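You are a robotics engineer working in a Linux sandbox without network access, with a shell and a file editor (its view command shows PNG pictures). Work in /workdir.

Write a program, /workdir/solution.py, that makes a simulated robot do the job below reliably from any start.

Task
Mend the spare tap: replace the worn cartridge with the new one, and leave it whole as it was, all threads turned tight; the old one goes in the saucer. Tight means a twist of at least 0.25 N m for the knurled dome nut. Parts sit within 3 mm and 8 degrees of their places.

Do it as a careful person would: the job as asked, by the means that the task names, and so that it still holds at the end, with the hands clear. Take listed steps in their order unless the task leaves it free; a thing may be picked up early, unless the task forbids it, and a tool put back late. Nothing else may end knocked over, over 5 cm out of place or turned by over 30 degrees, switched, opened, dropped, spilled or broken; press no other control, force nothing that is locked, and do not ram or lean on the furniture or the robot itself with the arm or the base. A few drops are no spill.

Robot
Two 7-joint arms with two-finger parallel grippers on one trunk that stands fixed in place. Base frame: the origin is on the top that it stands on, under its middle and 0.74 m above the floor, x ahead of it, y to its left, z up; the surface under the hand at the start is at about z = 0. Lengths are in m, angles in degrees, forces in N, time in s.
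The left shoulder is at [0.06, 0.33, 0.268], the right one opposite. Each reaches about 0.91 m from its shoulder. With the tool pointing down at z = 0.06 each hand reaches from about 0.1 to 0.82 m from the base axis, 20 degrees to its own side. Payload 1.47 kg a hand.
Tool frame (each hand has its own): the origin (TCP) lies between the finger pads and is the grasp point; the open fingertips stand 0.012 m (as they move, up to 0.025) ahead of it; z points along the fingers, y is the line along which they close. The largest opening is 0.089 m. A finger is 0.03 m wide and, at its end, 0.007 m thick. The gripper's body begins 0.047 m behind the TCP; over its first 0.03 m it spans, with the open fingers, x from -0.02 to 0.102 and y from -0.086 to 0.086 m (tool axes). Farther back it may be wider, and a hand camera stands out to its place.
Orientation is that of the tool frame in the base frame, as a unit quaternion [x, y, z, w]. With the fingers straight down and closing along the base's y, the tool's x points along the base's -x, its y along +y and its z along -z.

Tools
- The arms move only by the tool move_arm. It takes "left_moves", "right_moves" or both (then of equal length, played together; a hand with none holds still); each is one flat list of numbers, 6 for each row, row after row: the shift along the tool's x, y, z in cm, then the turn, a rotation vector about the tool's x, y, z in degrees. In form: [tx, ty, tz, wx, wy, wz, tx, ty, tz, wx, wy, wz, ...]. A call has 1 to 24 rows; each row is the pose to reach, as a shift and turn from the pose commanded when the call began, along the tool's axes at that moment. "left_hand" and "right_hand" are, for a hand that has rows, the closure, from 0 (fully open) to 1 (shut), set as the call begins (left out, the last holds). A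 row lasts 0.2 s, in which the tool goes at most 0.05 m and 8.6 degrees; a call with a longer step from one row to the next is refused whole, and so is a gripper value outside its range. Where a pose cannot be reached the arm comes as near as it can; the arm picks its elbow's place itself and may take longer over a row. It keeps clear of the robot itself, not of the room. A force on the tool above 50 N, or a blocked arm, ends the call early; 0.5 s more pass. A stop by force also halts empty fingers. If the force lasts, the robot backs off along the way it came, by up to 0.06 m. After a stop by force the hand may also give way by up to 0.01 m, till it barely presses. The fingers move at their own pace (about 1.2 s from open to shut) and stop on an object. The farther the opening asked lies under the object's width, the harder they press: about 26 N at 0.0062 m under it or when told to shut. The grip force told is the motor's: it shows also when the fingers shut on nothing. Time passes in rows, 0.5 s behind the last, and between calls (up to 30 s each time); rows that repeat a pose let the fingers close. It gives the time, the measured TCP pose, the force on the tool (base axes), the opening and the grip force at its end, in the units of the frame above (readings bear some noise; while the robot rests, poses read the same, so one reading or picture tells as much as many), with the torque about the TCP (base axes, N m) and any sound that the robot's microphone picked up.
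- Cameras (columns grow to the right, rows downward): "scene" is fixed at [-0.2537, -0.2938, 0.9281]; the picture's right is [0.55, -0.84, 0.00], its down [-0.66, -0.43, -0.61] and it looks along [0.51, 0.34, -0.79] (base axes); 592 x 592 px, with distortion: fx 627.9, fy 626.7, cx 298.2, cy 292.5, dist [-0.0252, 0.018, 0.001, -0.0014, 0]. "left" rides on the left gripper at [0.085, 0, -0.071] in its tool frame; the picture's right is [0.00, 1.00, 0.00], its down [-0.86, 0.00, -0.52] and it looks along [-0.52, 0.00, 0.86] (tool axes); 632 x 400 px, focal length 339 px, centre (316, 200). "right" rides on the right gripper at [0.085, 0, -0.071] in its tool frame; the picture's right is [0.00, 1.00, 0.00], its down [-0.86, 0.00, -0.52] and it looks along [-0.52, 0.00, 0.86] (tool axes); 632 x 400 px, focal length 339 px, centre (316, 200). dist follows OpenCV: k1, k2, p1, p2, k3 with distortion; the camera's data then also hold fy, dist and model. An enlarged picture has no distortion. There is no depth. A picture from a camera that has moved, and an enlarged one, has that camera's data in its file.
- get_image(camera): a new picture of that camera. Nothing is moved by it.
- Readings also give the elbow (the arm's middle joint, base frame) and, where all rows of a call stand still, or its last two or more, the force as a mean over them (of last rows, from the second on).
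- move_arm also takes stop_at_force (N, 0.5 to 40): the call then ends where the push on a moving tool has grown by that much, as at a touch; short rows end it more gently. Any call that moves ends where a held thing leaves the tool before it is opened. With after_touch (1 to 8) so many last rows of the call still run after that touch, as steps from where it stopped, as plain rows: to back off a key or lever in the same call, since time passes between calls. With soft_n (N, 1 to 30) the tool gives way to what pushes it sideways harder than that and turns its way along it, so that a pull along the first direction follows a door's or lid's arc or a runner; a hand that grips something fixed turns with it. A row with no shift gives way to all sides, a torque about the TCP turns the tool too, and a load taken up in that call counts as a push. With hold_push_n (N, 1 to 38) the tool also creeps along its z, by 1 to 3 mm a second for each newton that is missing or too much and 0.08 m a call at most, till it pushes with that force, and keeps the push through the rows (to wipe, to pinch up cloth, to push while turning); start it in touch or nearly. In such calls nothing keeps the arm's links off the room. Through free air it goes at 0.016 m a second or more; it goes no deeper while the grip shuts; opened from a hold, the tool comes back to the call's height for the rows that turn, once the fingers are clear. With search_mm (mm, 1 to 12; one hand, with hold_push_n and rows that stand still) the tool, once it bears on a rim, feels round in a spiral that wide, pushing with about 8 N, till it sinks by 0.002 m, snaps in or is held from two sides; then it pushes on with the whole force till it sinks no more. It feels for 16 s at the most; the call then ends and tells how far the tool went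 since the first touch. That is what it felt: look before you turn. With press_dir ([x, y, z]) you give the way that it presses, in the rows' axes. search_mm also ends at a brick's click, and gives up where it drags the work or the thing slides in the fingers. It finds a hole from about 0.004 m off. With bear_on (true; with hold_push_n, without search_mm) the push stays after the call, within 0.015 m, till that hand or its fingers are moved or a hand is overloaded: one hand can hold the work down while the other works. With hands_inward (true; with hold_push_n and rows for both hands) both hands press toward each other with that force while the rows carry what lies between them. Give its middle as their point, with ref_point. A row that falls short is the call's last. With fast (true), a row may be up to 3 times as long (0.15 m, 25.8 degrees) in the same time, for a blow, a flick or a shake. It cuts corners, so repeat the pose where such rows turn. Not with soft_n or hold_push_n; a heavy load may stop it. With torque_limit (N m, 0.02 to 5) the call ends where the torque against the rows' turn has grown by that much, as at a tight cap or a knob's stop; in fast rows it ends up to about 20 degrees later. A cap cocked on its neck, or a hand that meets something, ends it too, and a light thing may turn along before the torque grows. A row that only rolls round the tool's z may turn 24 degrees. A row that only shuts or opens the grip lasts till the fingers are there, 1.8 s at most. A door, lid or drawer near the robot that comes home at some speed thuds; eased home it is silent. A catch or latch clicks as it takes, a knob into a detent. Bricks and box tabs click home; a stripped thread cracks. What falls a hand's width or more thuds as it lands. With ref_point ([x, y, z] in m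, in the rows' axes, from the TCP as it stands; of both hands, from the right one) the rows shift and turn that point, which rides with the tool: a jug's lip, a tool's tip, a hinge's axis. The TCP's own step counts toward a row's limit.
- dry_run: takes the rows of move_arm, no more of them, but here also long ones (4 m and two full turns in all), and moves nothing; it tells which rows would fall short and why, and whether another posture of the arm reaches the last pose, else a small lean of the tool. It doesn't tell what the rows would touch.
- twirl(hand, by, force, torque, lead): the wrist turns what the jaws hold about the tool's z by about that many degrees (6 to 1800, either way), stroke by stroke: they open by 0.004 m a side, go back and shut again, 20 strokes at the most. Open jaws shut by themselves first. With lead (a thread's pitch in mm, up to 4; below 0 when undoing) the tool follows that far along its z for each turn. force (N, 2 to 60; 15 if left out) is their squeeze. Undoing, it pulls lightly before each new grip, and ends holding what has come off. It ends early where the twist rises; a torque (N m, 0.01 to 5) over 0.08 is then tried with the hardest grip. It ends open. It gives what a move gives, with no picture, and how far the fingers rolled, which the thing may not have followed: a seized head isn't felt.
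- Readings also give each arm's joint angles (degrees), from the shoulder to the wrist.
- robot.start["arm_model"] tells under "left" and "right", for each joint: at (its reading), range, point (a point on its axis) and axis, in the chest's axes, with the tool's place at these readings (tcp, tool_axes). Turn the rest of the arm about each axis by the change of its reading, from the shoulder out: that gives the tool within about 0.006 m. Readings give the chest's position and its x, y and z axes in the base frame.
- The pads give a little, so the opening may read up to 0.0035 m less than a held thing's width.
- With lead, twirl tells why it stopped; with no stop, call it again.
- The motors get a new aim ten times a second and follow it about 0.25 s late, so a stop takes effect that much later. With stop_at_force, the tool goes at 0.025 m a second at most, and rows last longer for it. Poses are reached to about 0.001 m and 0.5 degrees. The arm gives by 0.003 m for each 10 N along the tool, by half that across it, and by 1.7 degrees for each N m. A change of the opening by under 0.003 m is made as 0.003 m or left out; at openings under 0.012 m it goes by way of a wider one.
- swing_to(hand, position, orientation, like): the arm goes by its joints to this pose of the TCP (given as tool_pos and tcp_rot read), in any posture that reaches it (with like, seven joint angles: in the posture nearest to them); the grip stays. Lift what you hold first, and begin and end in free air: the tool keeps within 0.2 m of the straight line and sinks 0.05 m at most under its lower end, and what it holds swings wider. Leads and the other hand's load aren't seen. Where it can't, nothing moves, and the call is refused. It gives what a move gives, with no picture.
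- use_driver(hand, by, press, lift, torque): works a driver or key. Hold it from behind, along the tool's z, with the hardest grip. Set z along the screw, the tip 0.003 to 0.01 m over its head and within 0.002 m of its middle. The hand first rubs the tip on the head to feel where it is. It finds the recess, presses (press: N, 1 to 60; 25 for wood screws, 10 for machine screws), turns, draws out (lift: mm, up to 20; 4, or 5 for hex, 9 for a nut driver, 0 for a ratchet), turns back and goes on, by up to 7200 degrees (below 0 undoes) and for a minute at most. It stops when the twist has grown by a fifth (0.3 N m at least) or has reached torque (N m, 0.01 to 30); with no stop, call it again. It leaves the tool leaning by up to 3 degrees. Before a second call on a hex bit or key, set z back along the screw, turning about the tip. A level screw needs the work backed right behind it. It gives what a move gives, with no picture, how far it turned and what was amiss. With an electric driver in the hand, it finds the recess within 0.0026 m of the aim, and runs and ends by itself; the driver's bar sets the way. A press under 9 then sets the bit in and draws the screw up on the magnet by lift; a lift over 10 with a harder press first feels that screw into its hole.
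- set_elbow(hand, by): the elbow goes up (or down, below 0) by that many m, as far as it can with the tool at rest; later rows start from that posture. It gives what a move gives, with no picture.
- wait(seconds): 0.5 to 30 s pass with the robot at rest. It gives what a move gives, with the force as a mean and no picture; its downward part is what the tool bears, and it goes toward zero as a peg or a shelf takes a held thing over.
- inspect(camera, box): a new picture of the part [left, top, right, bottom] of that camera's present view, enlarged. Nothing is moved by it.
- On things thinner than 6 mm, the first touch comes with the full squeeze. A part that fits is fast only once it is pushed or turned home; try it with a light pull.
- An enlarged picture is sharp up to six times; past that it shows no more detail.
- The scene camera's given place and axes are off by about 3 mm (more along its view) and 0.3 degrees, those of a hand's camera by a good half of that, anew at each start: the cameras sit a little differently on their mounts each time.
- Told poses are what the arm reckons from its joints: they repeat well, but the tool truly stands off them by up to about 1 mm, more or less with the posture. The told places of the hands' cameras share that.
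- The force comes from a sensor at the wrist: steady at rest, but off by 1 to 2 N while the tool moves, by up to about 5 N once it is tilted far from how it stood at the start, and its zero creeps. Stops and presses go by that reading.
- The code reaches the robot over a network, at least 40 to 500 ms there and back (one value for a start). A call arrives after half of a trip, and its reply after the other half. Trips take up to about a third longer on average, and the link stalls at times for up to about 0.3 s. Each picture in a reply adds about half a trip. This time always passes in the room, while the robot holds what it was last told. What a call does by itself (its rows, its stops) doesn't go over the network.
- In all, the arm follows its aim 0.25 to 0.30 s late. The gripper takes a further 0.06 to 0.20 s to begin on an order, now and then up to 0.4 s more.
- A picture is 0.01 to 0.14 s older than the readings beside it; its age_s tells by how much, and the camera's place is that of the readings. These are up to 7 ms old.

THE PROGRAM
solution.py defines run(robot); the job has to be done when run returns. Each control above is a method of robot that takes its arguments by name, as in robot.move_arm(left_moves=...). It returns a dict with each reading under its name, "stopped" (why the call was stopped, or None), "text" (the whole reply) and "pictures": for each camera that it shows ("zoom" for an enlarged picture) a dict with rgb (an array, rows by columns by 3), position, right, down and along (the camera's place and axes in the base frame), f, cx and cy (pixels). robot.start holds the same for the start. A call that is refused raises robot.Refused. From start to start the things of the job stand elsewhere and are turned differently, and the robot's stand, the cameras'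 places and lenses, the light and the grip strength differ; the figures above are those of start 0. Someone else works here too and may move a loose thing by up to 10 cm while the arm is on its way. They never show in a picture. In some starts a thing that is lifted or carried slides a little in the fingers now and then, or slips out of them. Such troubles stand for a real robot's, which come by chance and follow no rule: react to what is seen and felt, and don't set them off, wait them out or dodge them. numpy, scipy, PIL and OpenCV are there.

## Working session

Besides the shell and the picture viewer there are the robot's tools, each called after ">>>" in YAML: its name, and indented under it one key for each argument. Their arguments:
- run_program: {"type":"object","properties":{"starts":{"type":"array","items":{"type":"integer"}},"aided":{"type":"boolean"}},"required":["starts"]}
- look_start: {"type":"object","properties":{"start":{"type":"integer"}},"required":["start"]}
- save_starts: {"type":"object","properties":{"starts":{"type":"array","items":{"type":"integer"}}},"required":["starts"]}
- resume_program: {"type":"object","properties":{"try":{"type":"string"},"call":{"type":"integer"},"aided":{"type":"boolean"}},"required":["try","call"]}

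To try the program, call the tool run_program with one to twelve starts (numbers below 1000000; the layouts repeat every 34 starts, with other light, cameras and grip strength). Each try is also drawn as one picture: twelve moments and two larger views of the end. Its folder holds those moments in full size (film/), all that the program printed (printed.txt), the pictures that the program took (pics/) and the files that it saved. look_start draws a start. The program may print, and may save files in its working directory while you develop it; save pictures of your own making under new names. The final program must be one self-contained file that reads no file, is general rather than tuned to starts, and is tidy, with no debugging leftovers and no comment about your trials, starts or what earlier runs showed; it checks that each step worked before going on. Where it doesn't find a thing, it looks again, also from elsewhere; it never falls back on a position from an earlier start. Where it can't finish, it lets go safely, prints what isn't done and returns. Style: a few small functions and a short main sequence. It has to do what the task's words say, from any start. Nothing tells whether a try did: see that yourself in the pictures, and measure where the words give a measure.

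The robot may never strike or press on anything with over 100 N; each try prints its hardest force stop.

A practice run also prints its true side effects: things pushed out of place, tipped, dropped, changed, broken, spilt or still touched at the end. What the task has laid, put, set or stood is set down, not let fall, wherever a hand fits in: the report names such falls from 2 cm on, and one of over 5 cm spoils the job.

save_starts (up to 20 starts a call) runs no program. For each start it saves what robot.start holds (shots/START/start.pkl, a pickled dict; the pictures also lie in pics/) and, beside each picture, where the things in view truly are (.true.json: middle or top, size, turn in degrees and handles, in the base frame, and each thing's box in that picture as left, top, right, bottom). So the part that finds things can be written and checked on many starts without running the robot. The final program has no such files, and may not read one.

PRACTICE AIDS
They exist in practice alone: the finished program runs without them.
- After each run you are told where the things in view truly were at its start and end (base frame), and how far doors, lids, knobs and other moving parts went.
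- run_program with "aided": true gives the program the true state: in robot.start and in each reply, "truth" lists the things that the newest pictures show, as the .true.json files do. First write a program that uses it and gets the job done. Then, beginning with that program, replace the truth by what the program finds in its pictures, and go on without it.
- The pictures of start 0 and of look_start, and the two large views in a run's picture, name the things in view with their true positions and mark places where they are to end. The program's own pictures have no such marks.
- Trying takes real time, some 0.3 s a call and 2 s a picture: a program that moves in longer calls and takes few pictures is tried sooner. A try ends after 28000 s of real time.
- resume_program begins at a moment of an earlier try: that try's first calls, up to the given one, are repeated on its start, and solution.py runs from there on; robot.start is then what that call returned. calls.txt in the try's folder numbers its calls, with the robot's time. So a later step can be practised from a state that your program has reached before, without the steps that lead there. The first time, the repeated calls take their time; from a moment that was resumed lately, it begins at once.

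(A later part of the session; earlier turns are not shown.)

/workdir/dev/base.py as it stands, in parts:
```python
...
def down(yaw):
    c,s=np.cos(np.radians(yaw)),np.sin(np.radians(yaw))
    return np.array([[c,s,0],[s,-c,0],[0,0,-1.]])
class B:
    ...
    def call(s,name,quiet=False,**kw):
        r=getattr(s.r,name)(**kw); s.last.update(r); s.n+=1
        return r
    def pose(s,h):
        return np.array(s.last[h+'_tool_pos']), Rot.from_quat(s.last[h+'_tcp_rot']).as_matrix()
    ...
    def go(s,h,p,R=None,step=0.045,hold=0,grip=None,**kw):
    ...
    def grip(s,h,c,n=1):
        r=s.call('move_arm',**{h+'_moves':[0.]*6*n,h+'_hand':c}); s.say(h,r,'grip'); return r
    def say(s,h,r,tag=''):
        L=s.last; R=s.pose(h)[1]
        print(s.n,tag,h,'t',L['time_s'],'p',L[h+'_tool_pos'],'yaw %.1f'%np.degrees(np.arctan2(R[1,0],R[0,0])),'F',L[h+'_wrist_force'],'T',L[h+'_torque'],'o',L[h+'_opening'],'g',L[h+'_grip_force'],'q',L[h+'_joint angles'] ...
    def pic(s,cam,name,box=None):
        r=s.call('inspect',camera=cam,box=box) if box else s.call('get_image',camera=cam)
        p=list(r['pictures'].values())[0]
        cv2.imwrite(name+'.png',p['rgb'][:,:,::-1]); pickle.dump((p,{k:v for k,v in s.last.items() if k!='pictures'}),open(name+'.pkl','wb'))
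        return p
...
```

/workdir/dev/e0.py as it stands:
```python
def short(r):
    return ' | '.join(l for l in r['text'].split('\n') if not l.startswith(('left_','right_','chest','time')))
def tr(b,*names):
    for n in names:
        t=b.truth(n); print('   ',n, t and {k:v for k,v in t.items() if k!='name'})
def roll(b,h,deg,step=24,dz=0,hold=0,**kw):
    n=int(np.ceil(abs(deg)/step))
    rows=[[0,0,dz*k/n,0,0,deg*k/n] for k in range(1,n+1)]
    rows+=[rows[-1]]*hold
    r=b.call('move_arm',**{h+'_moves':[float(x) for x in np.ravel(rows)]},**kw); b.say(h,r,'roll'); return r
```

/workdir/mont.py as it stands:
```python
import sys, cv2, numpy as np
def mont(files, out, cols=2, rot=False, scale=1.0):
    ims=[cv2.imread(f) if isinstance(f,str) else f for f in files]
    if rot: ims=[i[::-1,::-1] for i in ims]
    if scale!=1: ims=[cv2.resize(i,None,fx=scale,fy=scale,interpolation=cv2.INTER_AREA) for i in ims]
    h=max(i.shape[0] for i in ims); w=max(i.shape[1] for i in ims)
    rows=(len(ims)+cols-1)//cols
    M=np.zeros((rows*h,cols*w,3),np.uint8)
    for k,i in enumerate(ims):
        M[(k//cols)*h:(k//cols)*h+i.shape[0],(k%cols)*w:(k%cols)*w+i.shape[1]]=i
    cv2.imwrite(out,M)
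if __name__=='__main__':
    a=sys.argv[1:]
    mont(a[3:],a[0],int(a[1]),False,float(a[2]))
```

```bash
cd /workdir/runs/$(ls /workdir/runs | tail -1); cat printed.txt | head -c 2500
```

```text
right [0.17, 0.08, 0.14] 0.21 every row is in reach ['stopped', 'text', 'every row is in reach', 'truth', 'pictures']
right [0.103, -0.228, 0.07] 0.58 right hand would fall short: row 2 (row 2: the arm would meet the robot's body; short by 0.152 m and 0.0 degrees; no clear posture reaches the last pose from here; it does with the tool turned by [0.0, 15.0, 0.0] degrees about the base axes) ['stopped', 'text', 'right hand would fall short', 'truth', 'pictures']
right [0.0, -0.0, 0.3] 0.63 right hand would fall short: row 2 (row 2: the arm would meet the robot's body; short by 0.035 m and 0.0 degrees; no clear posture reaches the last pose from here) ['stopped', 'text', 'right hand would fall short', 'truth', 'pictures']
left [0.103, -0.228, 0.07] 0.6 left hand would fall short: row 2, 3 (row 2: joint 1, 7 at its end (1 is at the shoulder); short by 0.102 m and 0.0 degrees; no clear posture reaches the last pose from here; it does with the tool turned by [0.0, 15.0, 0.0] degrees about the base axes) ['stopped', 'text', 'left hand would fall short', 'truth', 'pictures']
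1 swing right t 3.7 p [0.2998, -0.5501, 0.3997] yaw -19.9 F [0.1, 0.6, 0.1] T [-0.1, 0.02, 0.01] o 0.0887 g 0.2 q [-54.3, -27.8, 8.2, 114.5, 3.8, 93.1, -27.0] 

refused it found no way there; nothing moved
left [0.103, -0.228, 0.07] 0.54 left hand would fall short: row 1, 2 (row 1: joint 1, 7 at its end (1 is at the shoulder); short by 0.106 m and 23.0 degrees; no clear posture reaches the last pose from here; it does with the tool turned by [-14.0, 5.0, 0.0] degrees about the base axes) ['stopped', 'text', 'left hand would fall short', 'truth', 'pictures']
```

```bash
cd /workdir; cat > dev/ov.py <<'EOF'
import pickle, numpy as np, cv2, sys
sys.path.insert(0,'/workdir')
from mont import mont
def proj(p,X):
    d=X-p['position']; z=d@p['along']; x=d@p['right']/z; y=d@p['down']/z
    k=p['dist']; r2=x*x+y*y; s=1+k[0]*r2+k[1]*r2*r2
    return np.stack([p['cx']+p['f']*x*s,p['cy']+p['fy']*y*s],-1), p['f']/z
def caps(m):
    P=np.array(m['point'])+[0,0,0.268]; A=np.array(m['axis']); T=np.array(m['tool_axes']).T; tcp=np.array(m['tcp'])+[0,0,0.268]
    up=(P[2]-P[1]); up/=np.linalg.norm(up)
    fore=A[4]*np.sign(A[4]@(P[4]-P[3]))
    S,E,W=P[1],P[3],P[4]
    F=W-fore*0.3425
    t=lambda x,y,z: tcp+T@[x,y,z]
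    return [(S*[1,1,0],S,0.05),
      (S,S+A[1]*0.07,0.05),(S+A[1]*0.07,S+A[1]*0.07+up*0.1,0.05),(S+up*0.12,P[2]-up*0.06,0.048),(P[2]-up*0.06,E,0.048),
      (E,E-A[3]*0.06,0.048),(E-A[3]*0.06,F+fore*0.08,0.045),(F+fore*0.08,F+fore*0.22,0.042),(F+fore*0.22,W+A[5]*0.055,0.04),
      (W+A[5]*0.055,W,0.04),(W,t(0,0,-0.247),0.04),(t(0,0,-0.247),t(0,0,-0.09),0.042),
      (t(0.085,0,-0.071),t(0.085,0,-0.071),0.02),(t(0,-0.07,-0.06),t(0,0.07,-0.06),0.018)]
ims=[]
for s in map(int,sys.argv[1:]):
    d=pickle.load(open(f'/workdir/shots/{s}/start.pkl','rb')); p=d['pictures']['scene']; im=cv2.resize(p['rgb'][:,:,::-1].copy(),None,fx=1.4,fy=1.4)
    C=caps(d['arm_model']['left'])+caps(d['arm_model']['right'])+[(np.array([0,0,.11]),np.array([-.163,0,.708]),0.018),(np.array([-.08,0,.105]),np.array([.05,0,.105]),0.03),(np.array([0,0,.0]),np.array([0,0,.06]),0.048)]
    for a,b,r in C:
        M=np.zeros(im.shape[:2],np.uint8)
        uv,k=proj(p,np.linspace(a,b,30))
        for (u,v),kk in zip(uv,k): cv2.circle(M,(int(u*1.4),int(v*1.4)),int(r*kk*1.4),1,-1)
        cv2.drawContours(im,cv2.findContours(M,cv2.RETR_LIST,cv2.CHAIN_APPROX_NONE)[0],-1,(0,200,0),1)
    ims.append(im)
mont(ims,'/workdir/pics/a.png',2)
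EOF
python3 dev/ov.py 24 20 12 3
```

```text
(no output)
```

View /workdir/pics/a.png

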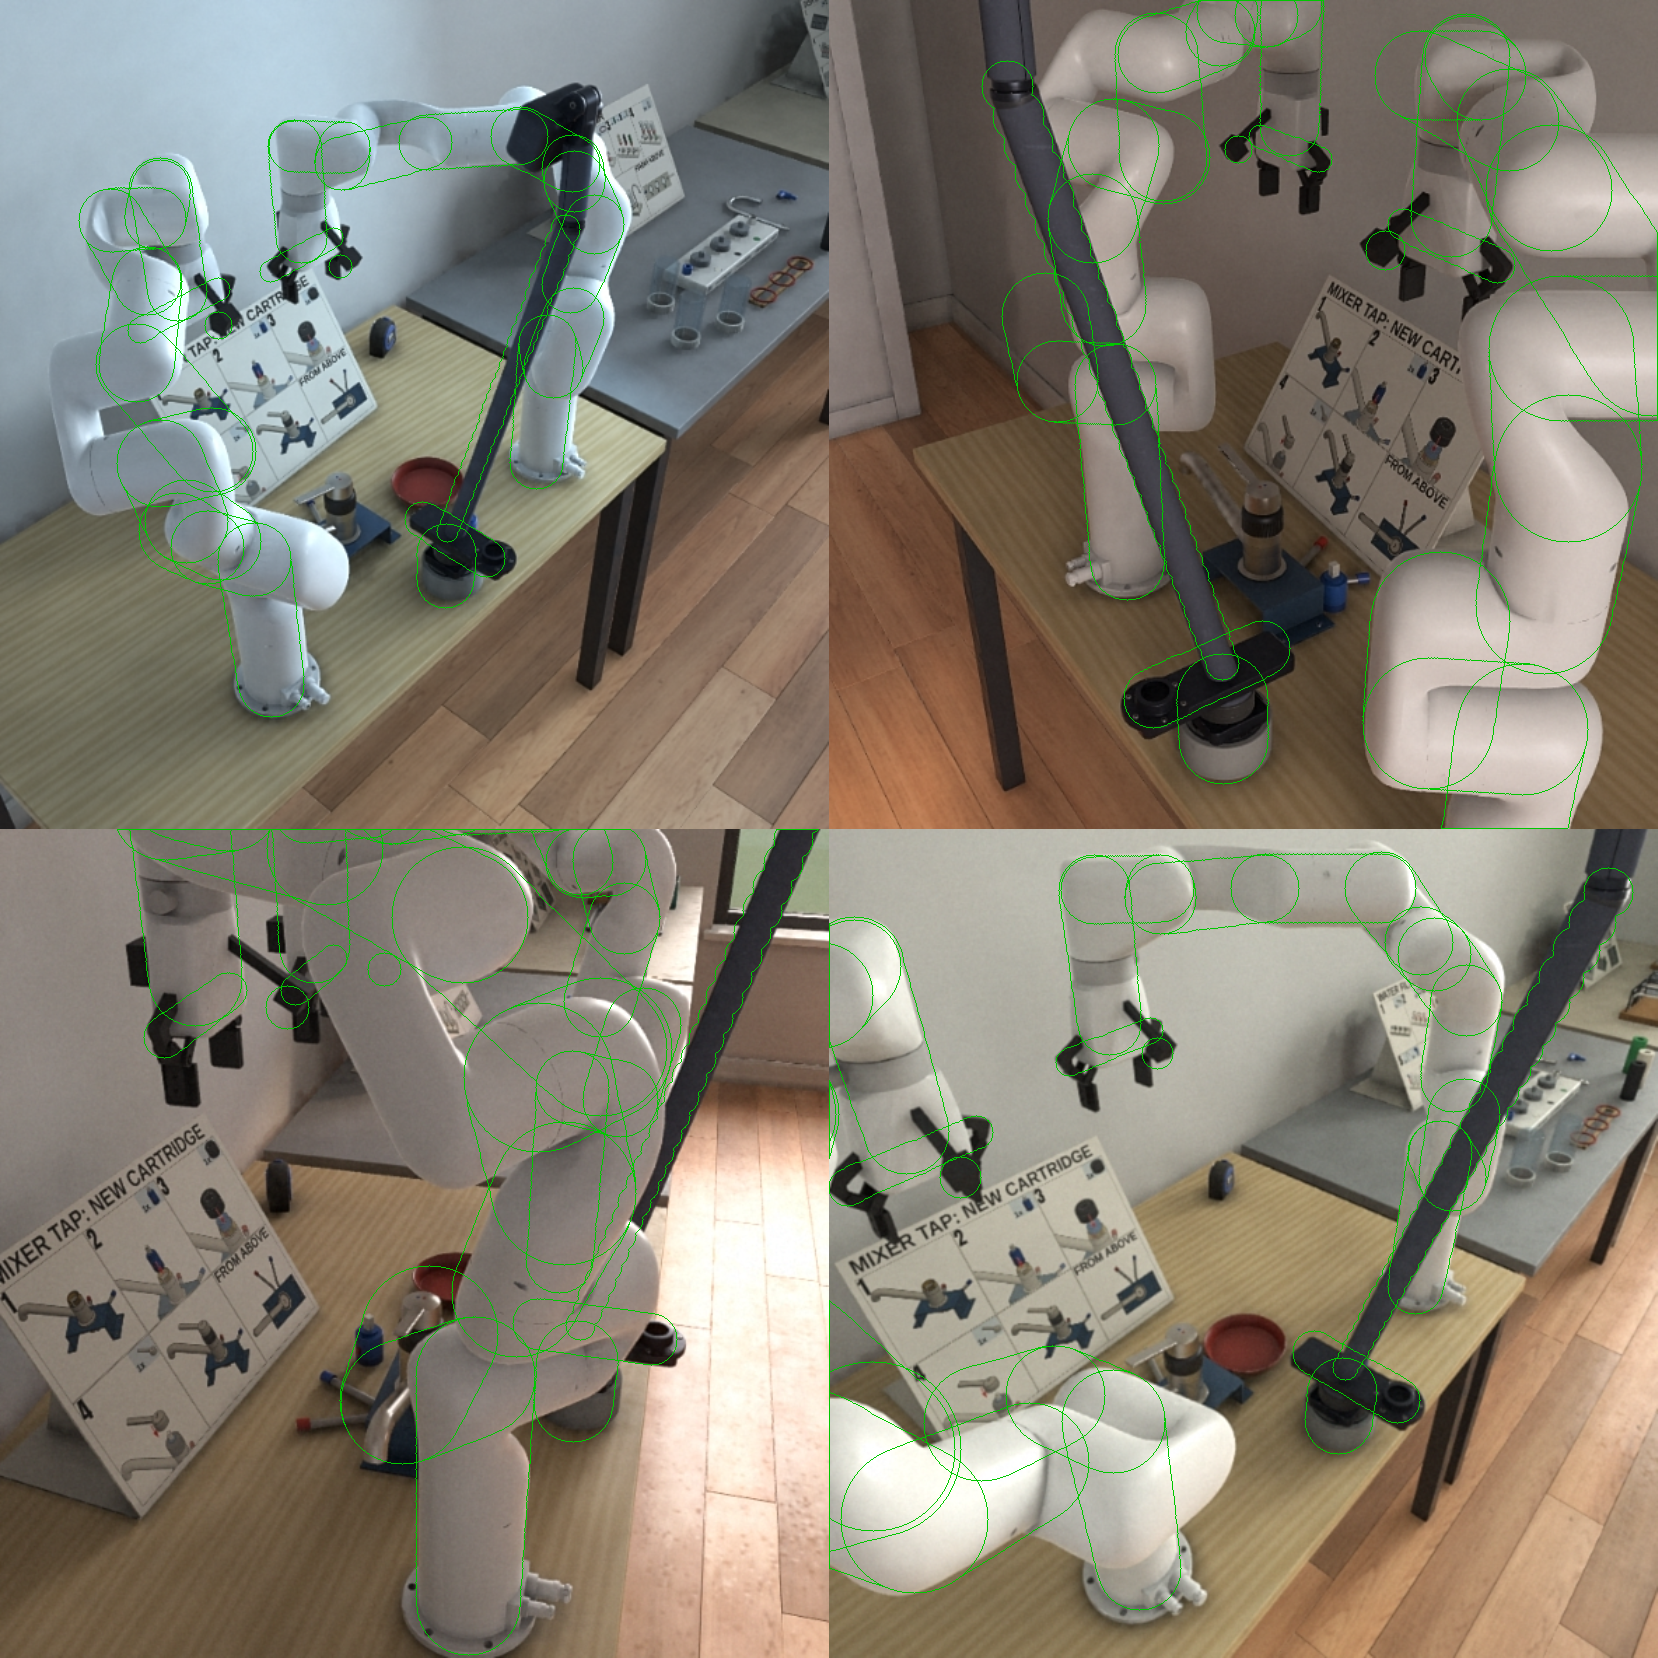

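```bash
cd /workdir; python3 - <<'EOF'
s=open('dev/ov.py').read()
a=s.index("    return [(S*"); b=s.index("ims=[]")
s=s[:a]+'''    k=A[0][2]
    S1=S+k*A[1]*0.09; E1=E-k*A[3]*0.085; W1=W-k*A[5]*0.06
    return [(S*[1,1,0],S,0.05),
      (S,S1,0.048),(S1,S1+up*0.11,0.045),(S1+up*0.11,S+up*0.11,0.048),(S+up*0.11,P[2]-up*0.08,0.048),(P[2]-up*0.08,E,0.046),
      (E,E1,0.046),(E1,F+fore*0.08-k*A[3]*0.07,0.042),(F+fore*0.08-k*A[3]*0.07,F+fore*0.09,0.045),(F+fore*0.09,F+fore*0.22,0.042),(F+fore*0.22,W1,0.038),
      (W1,W,0.04),(W,t(0,0,-0.247),0.04),(t(0,0,-0.247),t(0,0,-0.09),0.042),
      (t(0.085,0,-0.071),t(0.085,0,-0.071),0.02),(t(0,-0.07,-0.06),t(0,0.07,-0.06),0.018)]
'''+s[b:]
s=s.replace('1.4','1.15')
open('dev/ov.py','w').write(s)
EOF
python3 dev/ov.py 24 20 12 1
```

```text
(no output)
```

View /workdir/pics/a.png

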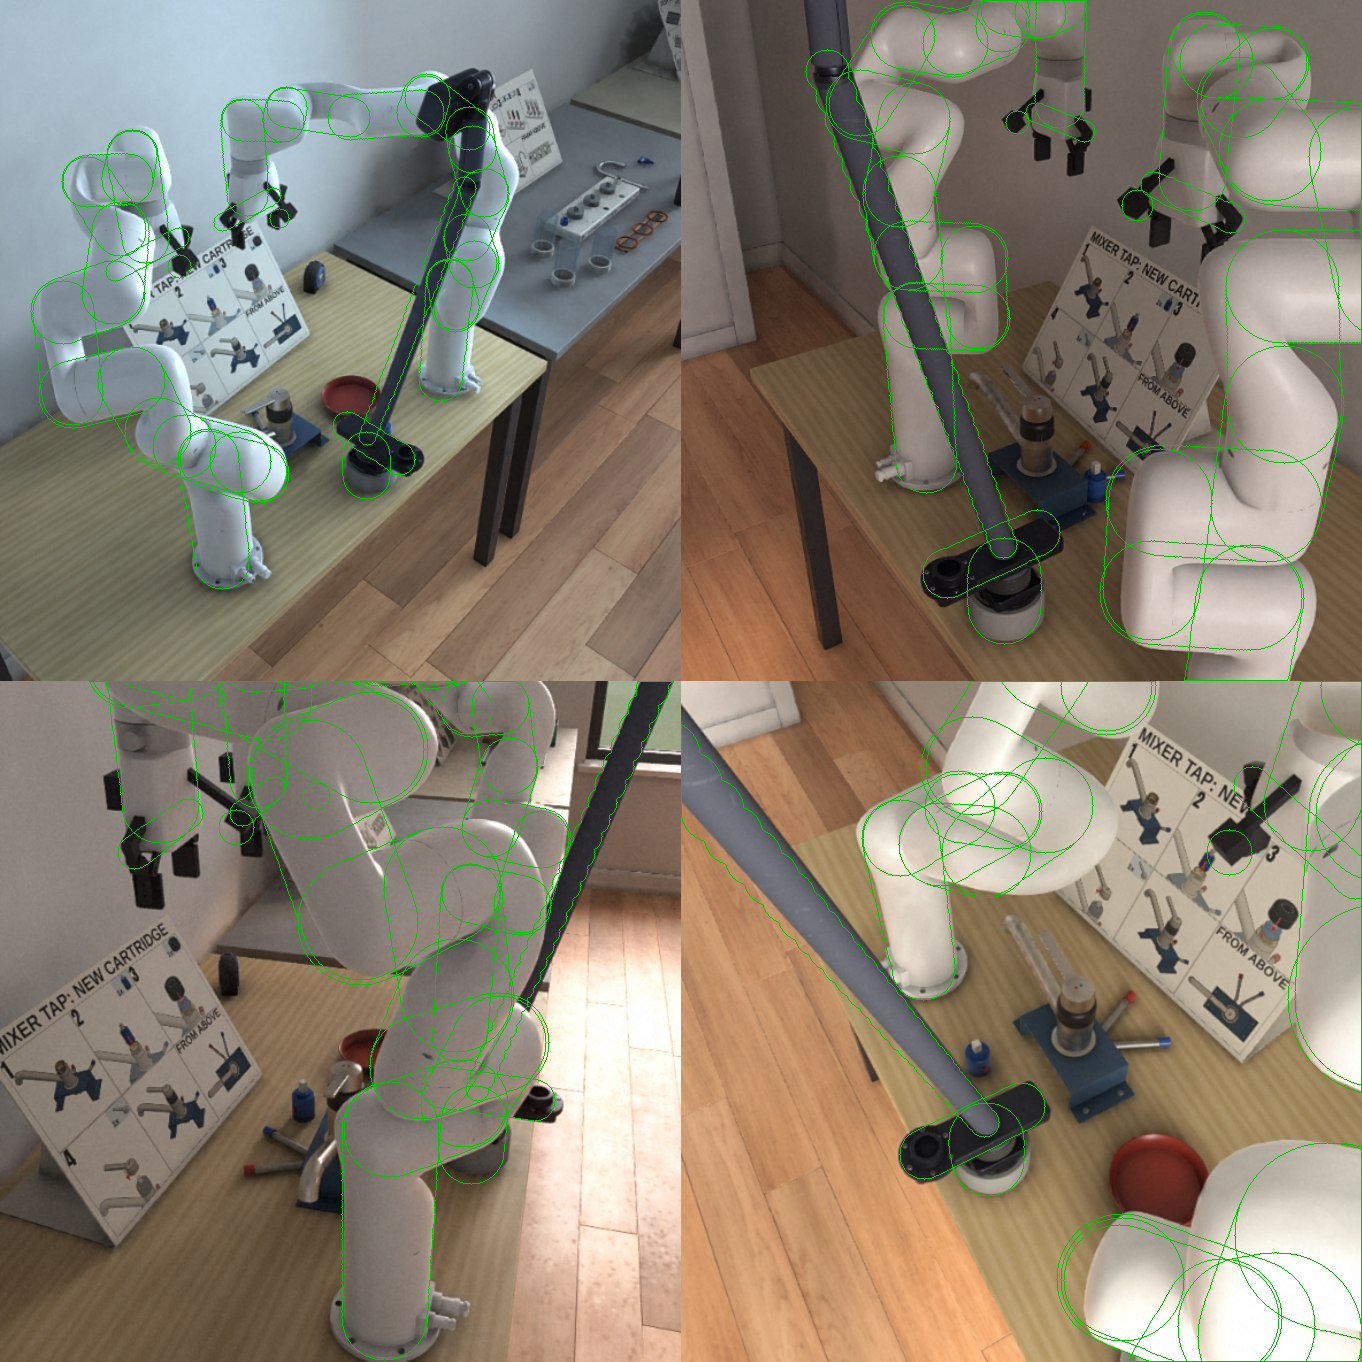

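```bash
cd /workdir; sed -n 133,138p runs/009_start0/calls.txt; cat > dev/e1.py <<'EOF'
def run(robot):
    b=B(robot); h='right'
    b.pic(h,'a0',[256,300,376,376])
    for i,(dx,dy,dyaw) in enumerate([(0,0,0),(0.002,0,0),(-0.001,0.002,0),(0,0,5)]):
        print('---',dx,dy,dyaw)
        b.go(h,[0.1695+dx,0.08+dy,0.19],down(90+dyaw),step=0.005)
        r=b.go(h,[0.1695+dx,0.08+dy,0.165],down(90+dyaw),step=0.002,stop_at_force=3)
        r=b.call('move_arm',right_moves=[0.]*6*3,hold_push_n=12,search_mm=4); b.say(h,r,'search'); print(short(r))
        b.pic(h,'b%d'%i,[256,300,376,376]); tr(b,'tap handle')
        r=b.go(h,b.pose(h)[0]+[0,0,0.012],step=0.001,stop_at_force=4);
        r=b.go(h,b.pose(h)[0]+[0,0,0.02],step=0.002); 
        b.pic(h,'c%d'%i,[256,300,376,376]); tr(b,'tap handle')
EOF
cat dev/base.py dev/e0.py dev/e1.py > solution.py
```

```text
133 216.0 s move_arm
134 218.5 s move_arm
135 219.3 s move_arm
136 219.4 s get_image
137 220.8 s move_arm
138 220.8 s get_image
```

>>> resume_program:
  try: "runs/009_start0"
  call: 135
  aided: true

```text
start 0: the program ran to its end; ended at 326 s after 29 calls; force stops 0; side effects: none; picture: runs/011_start0/film.png
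truly, at the start (base frame, m): new cartridge middle [0.238, -0.064, 0.033], turned 96.0 degrees; knurled dome nut middle [0.17, 0.08, 0.128], turned -90.0 degrees; tap handle middle [0.17, 0.115, 0.165], turned -90.0 degrees; scrap tray top [0.19, -0.21, 0.004], turned -90.0 degrees; leaflet middle [0.439, 0.171, 0.133], turned -95.0 degrees
truly, at the end (base frame, m): new cartridge middle [0.168, 0.08, 0.129], turned -90.0 degrees; knurled dome nut middle [0.17, 0.08, 0.128], turned 75.0 degrees; tap handle middle [0.361, -0.217, 0.021], turned -90.0 degrees; worn cartridge middle [0.19, -0.21, 0.037], turned -90.0 degrees; scrap tray top [0.19, -0.21, 0.004], turned -90.0 degrees; leaflet middle [0.439, 0.171, 0.133], turned -95.0 degrees; saucer middle [0.19, -0.21, 0.012], turned -90.0 degrees
 -0.2, 0.4] T [0.0, -0.03, 0.01] o 0.0 g 13.6 q [64.1, -5.5, 10.9, 130.1, 1.3, 55.5, -15.5] STOP stopped in row 3 (right hand): the force on the tool changed by as much as was asked; the commanded pose now lies on the row's line, as far along as the tool got
18 search right t 293.9 p [0.1631, 0.0822, 0.1864] yaw 89.6 F [2.8, -2.5, 8.3] T [-0.06, -0.13, -0.01] o 0.0 g 14.2 q [64.1, -5.8, 11.8, 130.5, 1.2, 55.2, -14.5] 
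right joints allow a turn about the tool's z of: [190.0, -160.0] | the right tool went since the first touch: [-0.0056, 0.0001, 0.0]
    tap handle {'centre': [0.361, -0.217, 0.021], 'size': [0.112, 0.042, 0.042], 'yaw': -90.0, 'tilt': 0, 'foot_top_z': [0.0, 0.042]}
20 go right t 297.3 p [0.1619, 0.082, 0.1952] yaw 89.7 F [0.0, -0.2, -0.1] T [0.04, 0.0, 0.01] o 0.0 g 14.5 q [64.0, -6.5, 11.8, 129.6, 1.7, 56.8, -14.9] 
21 go right t 299.9 p [0.1617, 0.0822, 0.2152] yaw 89.7 F [-0.1, -0.1, 0.1] T [0.03, -0.02, 0.0] o 0.0 g 14.2 q [63.8, -7.8, 11.8, 127.4, 1.9, 60.3, -15.1] 
    tap handle {'centre': [0.361, -0.217, 0.021], 'size': [0.112, 0.042, 0.042], 'yaw': -90.0, 'tilt': 0, 'foot_top_z': [0.0, 0.042]}
--- 0 0 5
23 go right t 301.8 p [0.1687, 0.0804, 0.19] yaw 94.6 F [-0.4, -0.1, 0.3] T [0.04, -0.07, 0.01] o 0.0 g 14.4 q [63.5, -5.9, 11.3, 129.9, 1.5, 56.1, -20.8] 
24 go right t 303.1 p [0.1694, 0.0805, 0.1866] yaw 94.6 F [-0.3, -0.5, 0.7] T [0.02, -0.02, 0.01] o 0.0 g 14.0 q [63.4, -5.7, 11.4, 130.2, 1.4, 55.6, -20.8] STOP stopped in row 4 (right hand): the force on the tool changed by as much as was asked; the commanded pose now lies on the row's line, as far along as the tool got
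25 search right t 320.3 p [0.1654, 0.0833, 0.1865] yaw 94.8 F [-0.3, -4.0, 7.5] T [-0.07, -0.06, -0.01] o 0.0 g 14.0 q [63.2, -5.4, 12.3, 129.9, 1.3, 55.5, -20.2] 
right joints allow a turn about the tool's z of: [190.0, -150.0] | the right tool went since the first touch: [-0.0038, 0.0029, 0.0]
    tap handle {'centre': [0.361, -0.217, 0.021], 'size': [0.112, 0.042, 0.042], 'yaw': -90.0, 'tilt': 0, 'foot_top_z': [0.0, 0.042]}
27 go right t 323.7 p [0.1649, 0.0834, 0.1952] yaw 94.8 F [0.0, 0.2, 0.0] T [-0.02, -0.01, 0.01] o 0.0 g 14.4 q [63.1, -6.1, 12.3, 129.2, 1.6, 56.9, -20.4] 
28 go right t 326.3 p [0.1651, 0.0832, 0.2148] yaw 94.8 F [0.0, 0.0, 0.1] T [0.01, 0.0, 0.0] o 0.0 g 14.5 q [62.9, -7.4, 12.3, 127.2, 1.9, 60.2, -20.7] 
    tap handle {'centre': [0.361, -0.217, 0.021], 'size': [0.112, 0.042, 0.042], 'yaw': -90.0, 'tilt': 0, 'foot_top_z': [0.0, 0.042]}
```

```bash
cd /workdir/runs/$(ls /workdir/runs | tail -1); sed -e 's/ q \[.*\] / /' -e 's/right joints allow.*| //' printed.txt | cut -c1-300 | head -24
```

```text
--- 0 0 0
2 go right t 223.0 p [0.1687, 0.0803, 0.1895] yaw 90.0 F [-0.4, 0.0, 0.6] T [0.02, -0.05, 0.01] o 0.0 g 14.2 
3 go right t 224.3 p [0.1694, 0.0804, 0.1865] yaw 90.2 F [-0.1, -0.2, 1.0] T [0.01, -0.02, 0.01] o 0.0 g 13.9 STOP stopped in row 4 (right hand): the force on the tool changed by as much as was asked; the commanded pose now lies on the row's line, as far along as the tool got
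4 search right t 241.5 p [0.172, 0.0787, 0.1864] yaw 90.2 F [0.2, 2.6, 7.1] T [0.06, -0.02, -0.01] o 0.0 g 13.8 
the right tool went since the first touch: [0.0027, -0.0023, 0.0]
    tap handle {'centre': [0.361, -0.217, 0.021], 'size': [0.112, 0.042, 0.042], 'yaw': -90.0, 'tilt': 0, 'foot_top_z': [0.0, 0.042]}
6 go right t 244.9 p [0.1712, 0.0753, 0.1923] yaw 90.2 F [-0.1, -0.1, 0.2] T [0.02, -0.02, 0.01] o 0.0 g 14.5 
7 go right t 247.5 p [0.1714, 0.0755, 0.2126] yaw 90.2 F [0.1, -0.2, 0.1] T [0.04, 0.01, 0.0] o 0.0 g 14.0 
    tap handle {'centre': [0.361, -0.217, 0.021], 'size': [0.112, 0.042, 0.042], 'yaw': -90.0, 'tilt': 0, 'foot_top_z': [0.0, 0.042]}
--- 0.002 0 0
9 go right t 249.2 p [0.1709, 0.0804, 0.1903] yaw 90.2 F [-0.1, -0.3, 0.3] T [0.05, -0.01, 0.0] o 0.0 g 14.3 
10 go right t 250.6 p [0.1721, 0.0799, 0.1866] yaw 90.2 F [0.0, -0.5, 1.5] T [0.02, 0.02, 0.01] o 0.0 g 14.4 STOP stopped in row 4 (right hand): the force on the tool changed by as much as was asked; the commanded pose now lies on the row's line, as far along as the tool got
11 search right t 267.8 p [0.1731, 0.0779, 0.1865] yaw 90.0 F [1.1, 2.8, 7.7] T [0.07, 0.0, 0.0] o 0.0 g 14.1 
the right tool went since the first touch: [0.0015, -0.0021, 0.0]
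    tap handle {'centre': [0.361, -0.217, 0.021], 'size': [0.112, 0.042, 0.042], 'yaw': -90.0, 'tilt': 0, 'foot_top_z': [0.0, 0.042]}
13 go right t 271.1 p [0.1715, 0.0755, 0.1922] yaw 90.2 F [-0.2, -0.2, -0.1] T [0.03, -0.04, 0.0] o 0.0 g 14.3 
14 go right t 273.7 p [0.1722, 0.0756, 0.2124] yaw 90.2 F [0.0, 0.0, 0.0] T [0.02, 0.0, 0.01] o 0.0 g 14.1 
    tap handle {'centre': [0.361, -0.217, 0.021], 'size': [0.112, 0.042, 0.042], 'yaw': -90.0, 'tilt': 0, 'foot_top_z': [0.0, 0.042]}
--- -0.001 0.002 0
16 go right t 275.4 p [0.1686, 0.0819, 0.1895] yaw 89.7 F [-0.2, 0.0, 0.1] T [0.0, -0.02, 0.01] o 0.0 g 14.2 
17 go right t 276.7 p [0.1683, 0.082, 0.1864] yaw 89.7 F [-0.2, -0.2, 0.4] T [0.0, -0.03, 0.01] o 0.0 g 13.6 STOP stopped in row 3 (right hand): the force on the tool changed by as much as was asked; the commanded pose now lies on the row's line, as far along as the tool got
18 search right t 293.9 p [0.1631, 0.0822, 0.1864] yaw 89.6 F [2.8, -2.5, 8.3] T [-0.06, -0.13, -0.01] o 0.0 g 14.2 
the right tool went since the first touch: [-0.0056, 0.0001, 0.0]
    tap handle {'centre': [0.361, -0.217, 0.021], 'size': [0.112, 0.042, 0.042], 'yaw': -90.0, 'tilt': 0, 'foot_top_z': [0.0, 0.042]}
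```

```bash
cd /workdir; sed -n 126,138p runs/011_start0/calls.txt; echo; sed -n 126,136p runs/009_start0/calls.txt; grep -n -E "^(49|50|52|53) " runs/009_start0/printed.txt | cut -c1-200; ls runs/011_start0/film; ls runs/011_start0 runs/011_start0/pics | head -40
```

```text
126 204.8 s get_image
127 207.0 s move_arm
128 208.2 s move_arm
129 211.6 s move_arm
130 213.4 s move_arm
131 213.4 s get_image
132 215.5 s move_arm
133 217.1 s move_arm
134 220.3 s move_arm
135 221.8 s move_arm
136 221.9 s inspect
137 223.0 s move_arm
138 224.3 s move_arm

126 204.4 s get_image
127 205.8 s move_arm
128 207.0 s move_arm
129 210.2 s move_arm
130 212.1 s move_arm
131 212.2 s get_image
132 214.4 s move_arm
133 216.0 s move_arm
134 218.5 s move_arm
135 219.3 s move_arm
136 219.4 s get_image
56:49 go right t 210.2 p [0.3616, -0.2517, 0.2508] yaw 90.4 F [0.0, -0.3, 0.2] T [0.04, 0.01, 0.01] o 0.0804 g 0.0 q [51.2, -38.1, -29.8, 142.0, -18.7, 73.0, -58.0] 
57:50 go right t 212.1 p [0.3605, -0.2521, 0.0237] yaw 89.8 F [0.3, -0.3, -0.1] T [0.05, 0.03, 0.0] o 0.0804 g 0.1 q [61.3, -3.6, -48.5, 161.5, -7.7, 21.1, -69.8] 
58:52 grip right t 214.4 p [0.3615, -0.252, 0.0247] yaw 89.8 F [-2.1, -0.8, 4.5] T [0.02, -0.05, -0.01] o 0.0424 g 26.0 q [61.2, -3.7, -48.5, 161.4, -7.8, 21.1, -69.7] 
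59:53 go right t 216.0 p [0.3608, -0.2517, 0.2193] yaw 89.8 F [-0.1, -0.1, -0.6] T [0.0, -0.02, 0.01] o 0.0424 g 25.8 q [52.1, -37.2, -32.2, 146.2, -20.6, 68.1, -56.4] 
00_126s.png
01_133s.png
02_150s.png
03_160s.png
04_168s.png
05_189s.png
06_200s.png
07_223s.png
08_242s.png
09_268s.png
10_320s.png
11_326s.png
runs/011_start0:
a0.pkl
a0.png
b0.pkl
b0.png
b1.pkl
b1.png
b2.pkl
b2.png
b3.pkl
b3.png
c0.pkl
c0.png
c1.pkl
c1.png
c2.pkl
c2.png
c3.pkl
c3.png
calls.txt
film
film.png
pics
printed.txt
solution.py

runs/011_start0/pics:
172_zoom.json
172_zoom.png
178_zoom.json
178_zoom.png
181_zoom.json
181_zoom.png
186_zoom.json
186_zoom.png
189_zoom.json
189_zoom.png
194_zoom.json
194_zoom.png
197_zoom.json
```

View /workdir/runs/011_start0/film.png

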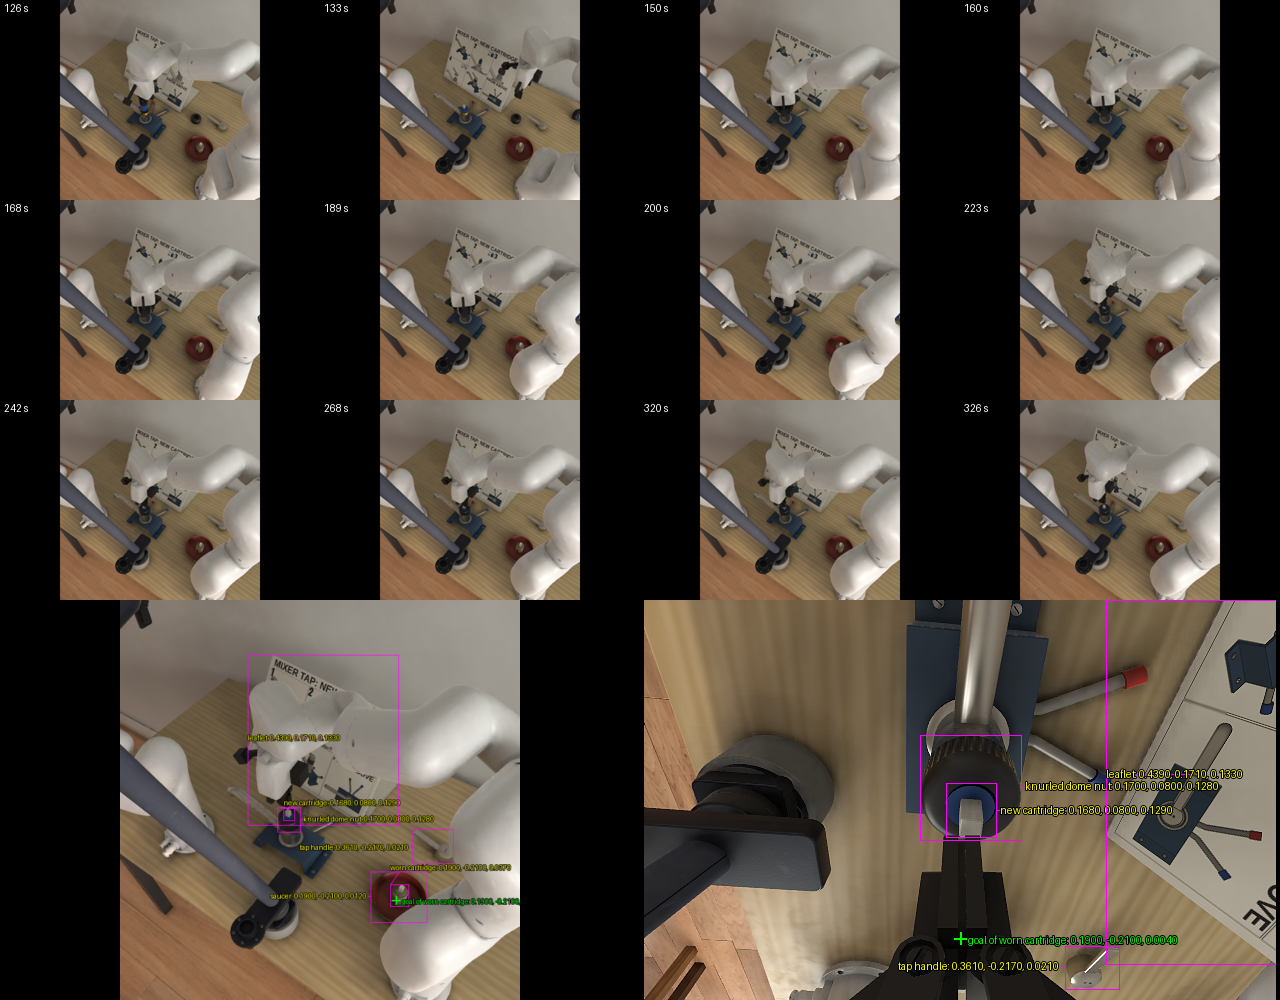

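```bash
cd /workdir; cat > dev/e1.py <<'EOF'
def run(robot):
    b=B(robot); h='right'
    b.go('left',[0.25,0.55,0.45])
    b.go(h,[0.17,0.08,0.30],down(90))
    b.go(h,[0.17,0.08,0.168],down(90))
    b.grip(h,1.0)
    b.pic(h,'a0',[256,300,376,376])
    b.go(h,[0.17,0.08,0.18],down(90),step=0.001,stop_at_force=4)
    b.go(h,[0.17,0.08,0.2],down(90),step=0.003)
    for i,(dx,dy,dyaw) in enumerate([(0,0,0),(0.002,0,0),(-0.001,0.002,0),(0,0,5)]):
        print('---',dx,dy,dyaw)
        b.go(h,[0.17+dx,0.08+dy,0.19],down(90+dyaw),step=0.005)
        r=b.go(h,[0.17+dx,0.08+dy,0.16],down(90+dyaw),step=0.002,stop_at_force=3)
        r=b.call('move_arm',right_moves=[0.]*6*3,hold_push_n=12,search_mm=4); b.say(h,r,'search'); print(short(r))
        b.pic(h,'b%d'%i,[256,300,376,376]); tr(b,'tap handle')
        r=b.go(h,b.pose(h)[0]+[0,0,0.012],step=0.001,stop_at_force=4);
        r=b.go(h,b.pose(h)[0]+[0,0,0.02],step=0.003); 
        b.pic(h,'c%d'%i,[256,300,376,376]); tr(b,'tap handle')
EOF
cat dev/base.py dev/e0.py dev/e1.py > solution.py
```

```text
(no output)
```

>>> run_program:
  starts: [0,34]
  aided: true

```text
start 0: the program ran to its end; ended at 81 s after 35 calls; force stops 0; side effects: tap handle is still touched; picture: runs/012_start0/film.png
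truly, at the start (base frame, m): new cartridge middle [0.238, -0.064, 0.033], turned 96.0 degrees; knurled dome nut middle [0.17, 0.08, 0.128], turned -90.0 degrees; tap handle middle [0.17, 0.115, 0.165], turned -90.0 degrees; scrap tray top [0.19, -0.21, 0.004], turned -90.0 degrees; leaflet middle [0.439, 0.171, 0.133], turned -95.0 degrees
truly, at the end (base frame, m): new cartridge middle [0.238, -0.064, 0.033], turned 96.0 degrees; knurled dome nut middle [0.17, 0.08, 0.128], turned -90.0 degrees; tap handle middle [0.168, 0.115, 0.198], turned -86.0 degrees; worn cartridge middle [0.169, 0.08, 0.129], turned -90.0 degrees; scrap tray top [0.19, -0.21, 0.004], turned -90.0 degrees; leaflet middle [0.439, 0.171, 0.133], turned -95.0 degrees; saucer middle [0.19, -0.21, 0.012], turned -90.0 degrees
asured one
right joints allow a turn about the tool's z of: [190.0, -150.0] | the right tool went since the first touch: [0.0006, -0.0003, -0.0004] | stopped in row 3 (right hand): it sank and bears again, or is held from two sides; the commanded pose is now the measured one
    tap handle {'centre': [0.17, 0.115, 0.166], 'size': [0.112, 0.042, 0.042], 'yaw': -89.0, 'tilt': 0, 'foot_top_z': [0.145, 0.188]}
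26 go right t 66.5 p [0.1703, 0.0814, 0.1807] yaw 91.0 F [-0.1, 0.4, -1.6] T [-0.05, -0.02, 0.01] o 0.0424 g 25.6 q [54.7, -5.2, 19.7, 130.6, 2.7, 54.6, -18.1] 
27 go right t 68.5 p [0.1708, 0.0817, 0.2011] yaw 91.0 F [-0.1, 0.0, -1.2] T [-0.01, -0.02, 0.01] o 0.0424 g 25.6 q [54.6, -6.7, 19.6, 128.5, 3.1, 58.0, -18.5] 
    tap handle {'centre': [0.17, 0.115, 0.198], 'size': [0.112, 0.042, 0.042], 'yaw': -89.0, 'tilt': 0, 'foot_top_z': [0.177, 0.219]}
--- 0 0 5
29 go right t 69.8 p [0.1702, 0.0801, 0.1904] yaw 94.9 F [0.0, -0.1, -1.4] T [0.01, 0.0, 0.01] o 0.0424 g 25.6 q [54.8, -6.3, 19.8, 129.9, 2.1, 56.1, -21.6] 
30 go right t 71.5 p [0.1696, 0.081, 0.184] yaw 94.9 F [-0.2, 0.5, -0.1] T [0.06, -0.03, -0.01] o 0.0424 g 25.4 q [54.8, -5.8, 19.9, 130.6, 2.3, 54.8, -21.7] STOP stopped in row 5 (right hand): the force on the tool changed by as much as was asked; the commanded pose now lies on the row's line, as far along as the tool got
31 search right t 75.9 p [0.17, 0.0816, 0.1691] yaw 93.6 F [-0.3, -0.2, 0.9] T [0.02, 0.03, 0.0] o 0.0424 g 25.5 q [54.5, -4.4, 20.2, 131.8, 2.0, 52.3, -20.2] STOP stopped in row 3 (right hand): it sank and bears again, or is held from two sides; the commanded pose is now the measured one
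right joints allow a turn about the tool's z of: [190.0, -150.0] | the right tool went since the first touch: [0.0001, 0.0002, -0.0144] | stopped in row 3 (right hand): it sank and bears again, or is held from two sides; the commanded pose is now the measured one
    tap handle {'centre': [0.168, 0.114, 0.166], 'size': [0.112, 0.042, 0.042], 'yaw': -86.0, 'tilt': 0, 'foot_top_z': [0.145, 0.187]}
33 go right t 79.3 p [0.17, 0.0817, 0.1813] yaw 93.6 F [0.0, 0.3, -1.4] T [-0.01, -0.02, -0.01] o 0.0424 g 26.2 q [54.4, -5.5, 20.2, 130.7, 2.4, 54.4, -20.4] 
34 go right t 81.3 p [0.1701, 0.0821, 0.2013] yaw 93.6 F [0.2, 0.0, -1.4] T [-0.01, 0.03, 0.0] o 0.0424 g 25.9 q [54.3, -6.9, 20.1, 128.8, 2.9, 57.7, -20.8] 
    tap handle {'centre': [0.168, 0.115, 0.198], 'size': [0.112, 0.042, 0.042], 'yaw': -86.0, 'tilt': 0, 'foot_top_z': [0.177, 0.219]}

start 34: the program ran to its end; ended at 73 s after 35 calls; force stops 0; side effects: tap handle is still touched; picture: runs/012_start34/film.png
truly, at the start (base frame, m): new cartridge middle [0.238, -0.064, 0.033], turned 96.0 degrees; knurled dome nut middle [0.17, 0.08, 0.128], turned -90.0 degrees; tap handle middle [0.17, 0.115, 0.165], turned -90.0 degrees; scrap tray top [0.19, -0.21, 0.004], turned -90.0 degrees; leaflet middle [0.439, 0.171, 0.133], turned -95.0 degrees; saucer middle [0.19, -0.21, 0.012], turned -90.0 degrees; tape measure middle [0.52, -0.39, 0.033], turned -70.0 degrees
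truly, at the end (base frame, m): new cartridge middle [0.238, -0.064, 0.033], turned 96.0 degrees; knurled dome nut middle [0.17, 0.08, 0.128], turned -90.0 degrees; tap handle middle [0.168, 0.114, 0.198], turned -86.0 degrees; worn cartridge middle [0.169, 0.08, 0.129], turned -90.0 degrees; leaflet middle [0.439, 0.171, 0.133], turned -95.0 degrees; saucer middle [0.19, -0.21, 0.012], turned -90.0 degrees
 the measured one
right joints allow a turn about the tool's z of: [190.0, -160.0] | the right tool went since the first touch: [0.001, -0.0031, -0.0164] | stopped in row 3 (right hand): it sank and bears again, or is held from two sides; the commanded pose is now the measured one
    tap handle {'centre': [0.17, 0.115, 0.167], 'size': [0.112, 0.042, 0.042], 'yaw': -90.0, 'tilt': 0, 'foot_top_z': [0.145, 0.188]}
26 go right t 56.8 p [0.17, 0.0789, 0.1813] yaw 90.0 F [0.1, 0.4, -1.1] T [-0.07, 0.01, 0.0] o 0.0424 g 27.5 q [59.0, -6.0, 15.6, 131.5, 2.1, 54.0, -16.7] 
27 go right t 59.0 p [0.17, 0.0794, 0.2011] yaw 90.0 F [-0.2, 0.2, -1.2] T [-0.04, -0.03, 0.0] o 0.0424 g 27.4 q [58.8, -7.5, 15.6, 129.5, 2.4, 57.3, -17.0] 
    tap handle {'centre': [0.17, 0.115, 0.198], 'size': [0.112, 0.042, 0.042], 'yaw': -90.0, 'tilt': 0, 'foot_top_z': [0.177, 0.219]}
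--- 0 0 5
29 go right t 60.7 p [0.17, 0.0795, 0.1904] yaw 95.2 F [0.0, 0.1, -1.0] T [-0.03, 0.01, 0.01] o 0.0424 g 27.6 q [59.1, -6.5, 15.5, 130.4, 2.2, 55.7, -21.9] 
30 go right t 62.4 p [0.1698, 0.0792, 0.1842] yaw 95.1 F [-0.1, -0.2, -0.1] T [-0.09, -0.01, 0.01] o 0.0424 g 28.2 q [59.0, -6.1, 15.6, 131.0, 2.1, 54.7, -21.7] STOP stopped in row 5 (right hand): the force on the tool changed by as much as was asked; the commanded pose now lies on the row's line, as far along as the tool got
31 search right t 66.5 p [0.1703, 0.0789, 0.1696] yaw 94.0 F [0.2, 0.6, 1.2] T [-0.11, 0.01, 0.0] o 0.0424 g 27.7 q [58.7, -5.1, 16.0, 132.7, 2.0, 51.8, -20.6] STOP stopped in row 3 (right hand): it sank and bears again, or is held from two sides; the commanded pose is now the measured one
right joints allow a turn about the tool's z of: [190.0, -150.0] | the right tool went since the first touch: [0.0002, -0.0004, -0.0144] | stopped in row 3 (right hand): it sank and bears again, or is held from two sides; the commanded pose is now the measured one
    tap handle {'centre': [0.168, 0.114, 0.167], 'size': [0.112, 0.042, 0.042], 'yaw': -86.0, 'tilt': 0, 'foot_top_z': [0.145, 0.188]}
33 go right t 70.2 p [0.1701, 0.079, 0.1813] yaw 94.0 F [0.1, 0.2, -1.4] T [-0.1, 0.03, 0.0] o 0.0424 g 27.6 q [58.6, -6.2, 15.9, 131.7, 2.3, 53.7, -20.9] 
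34 go right t 72.3 p [0.1701, 0.079, 0.2013] yaw 94.0 F [-0.2, 0.4, -1.4] T [-0.08, -0.03, 0.01] o 0.0424 g 27.3 q [58.5, -7.7, 15.8, 129.8, 2.7, 57.1, -21.2] 
    tap handle {'centre': [0.168, 0.114, 0.198], 'size': [0.112, 0.042, 0.042], 'yaw': -86.0, 'tilt': 0, 'foot_top_z': [0.177, 0.22]}
```

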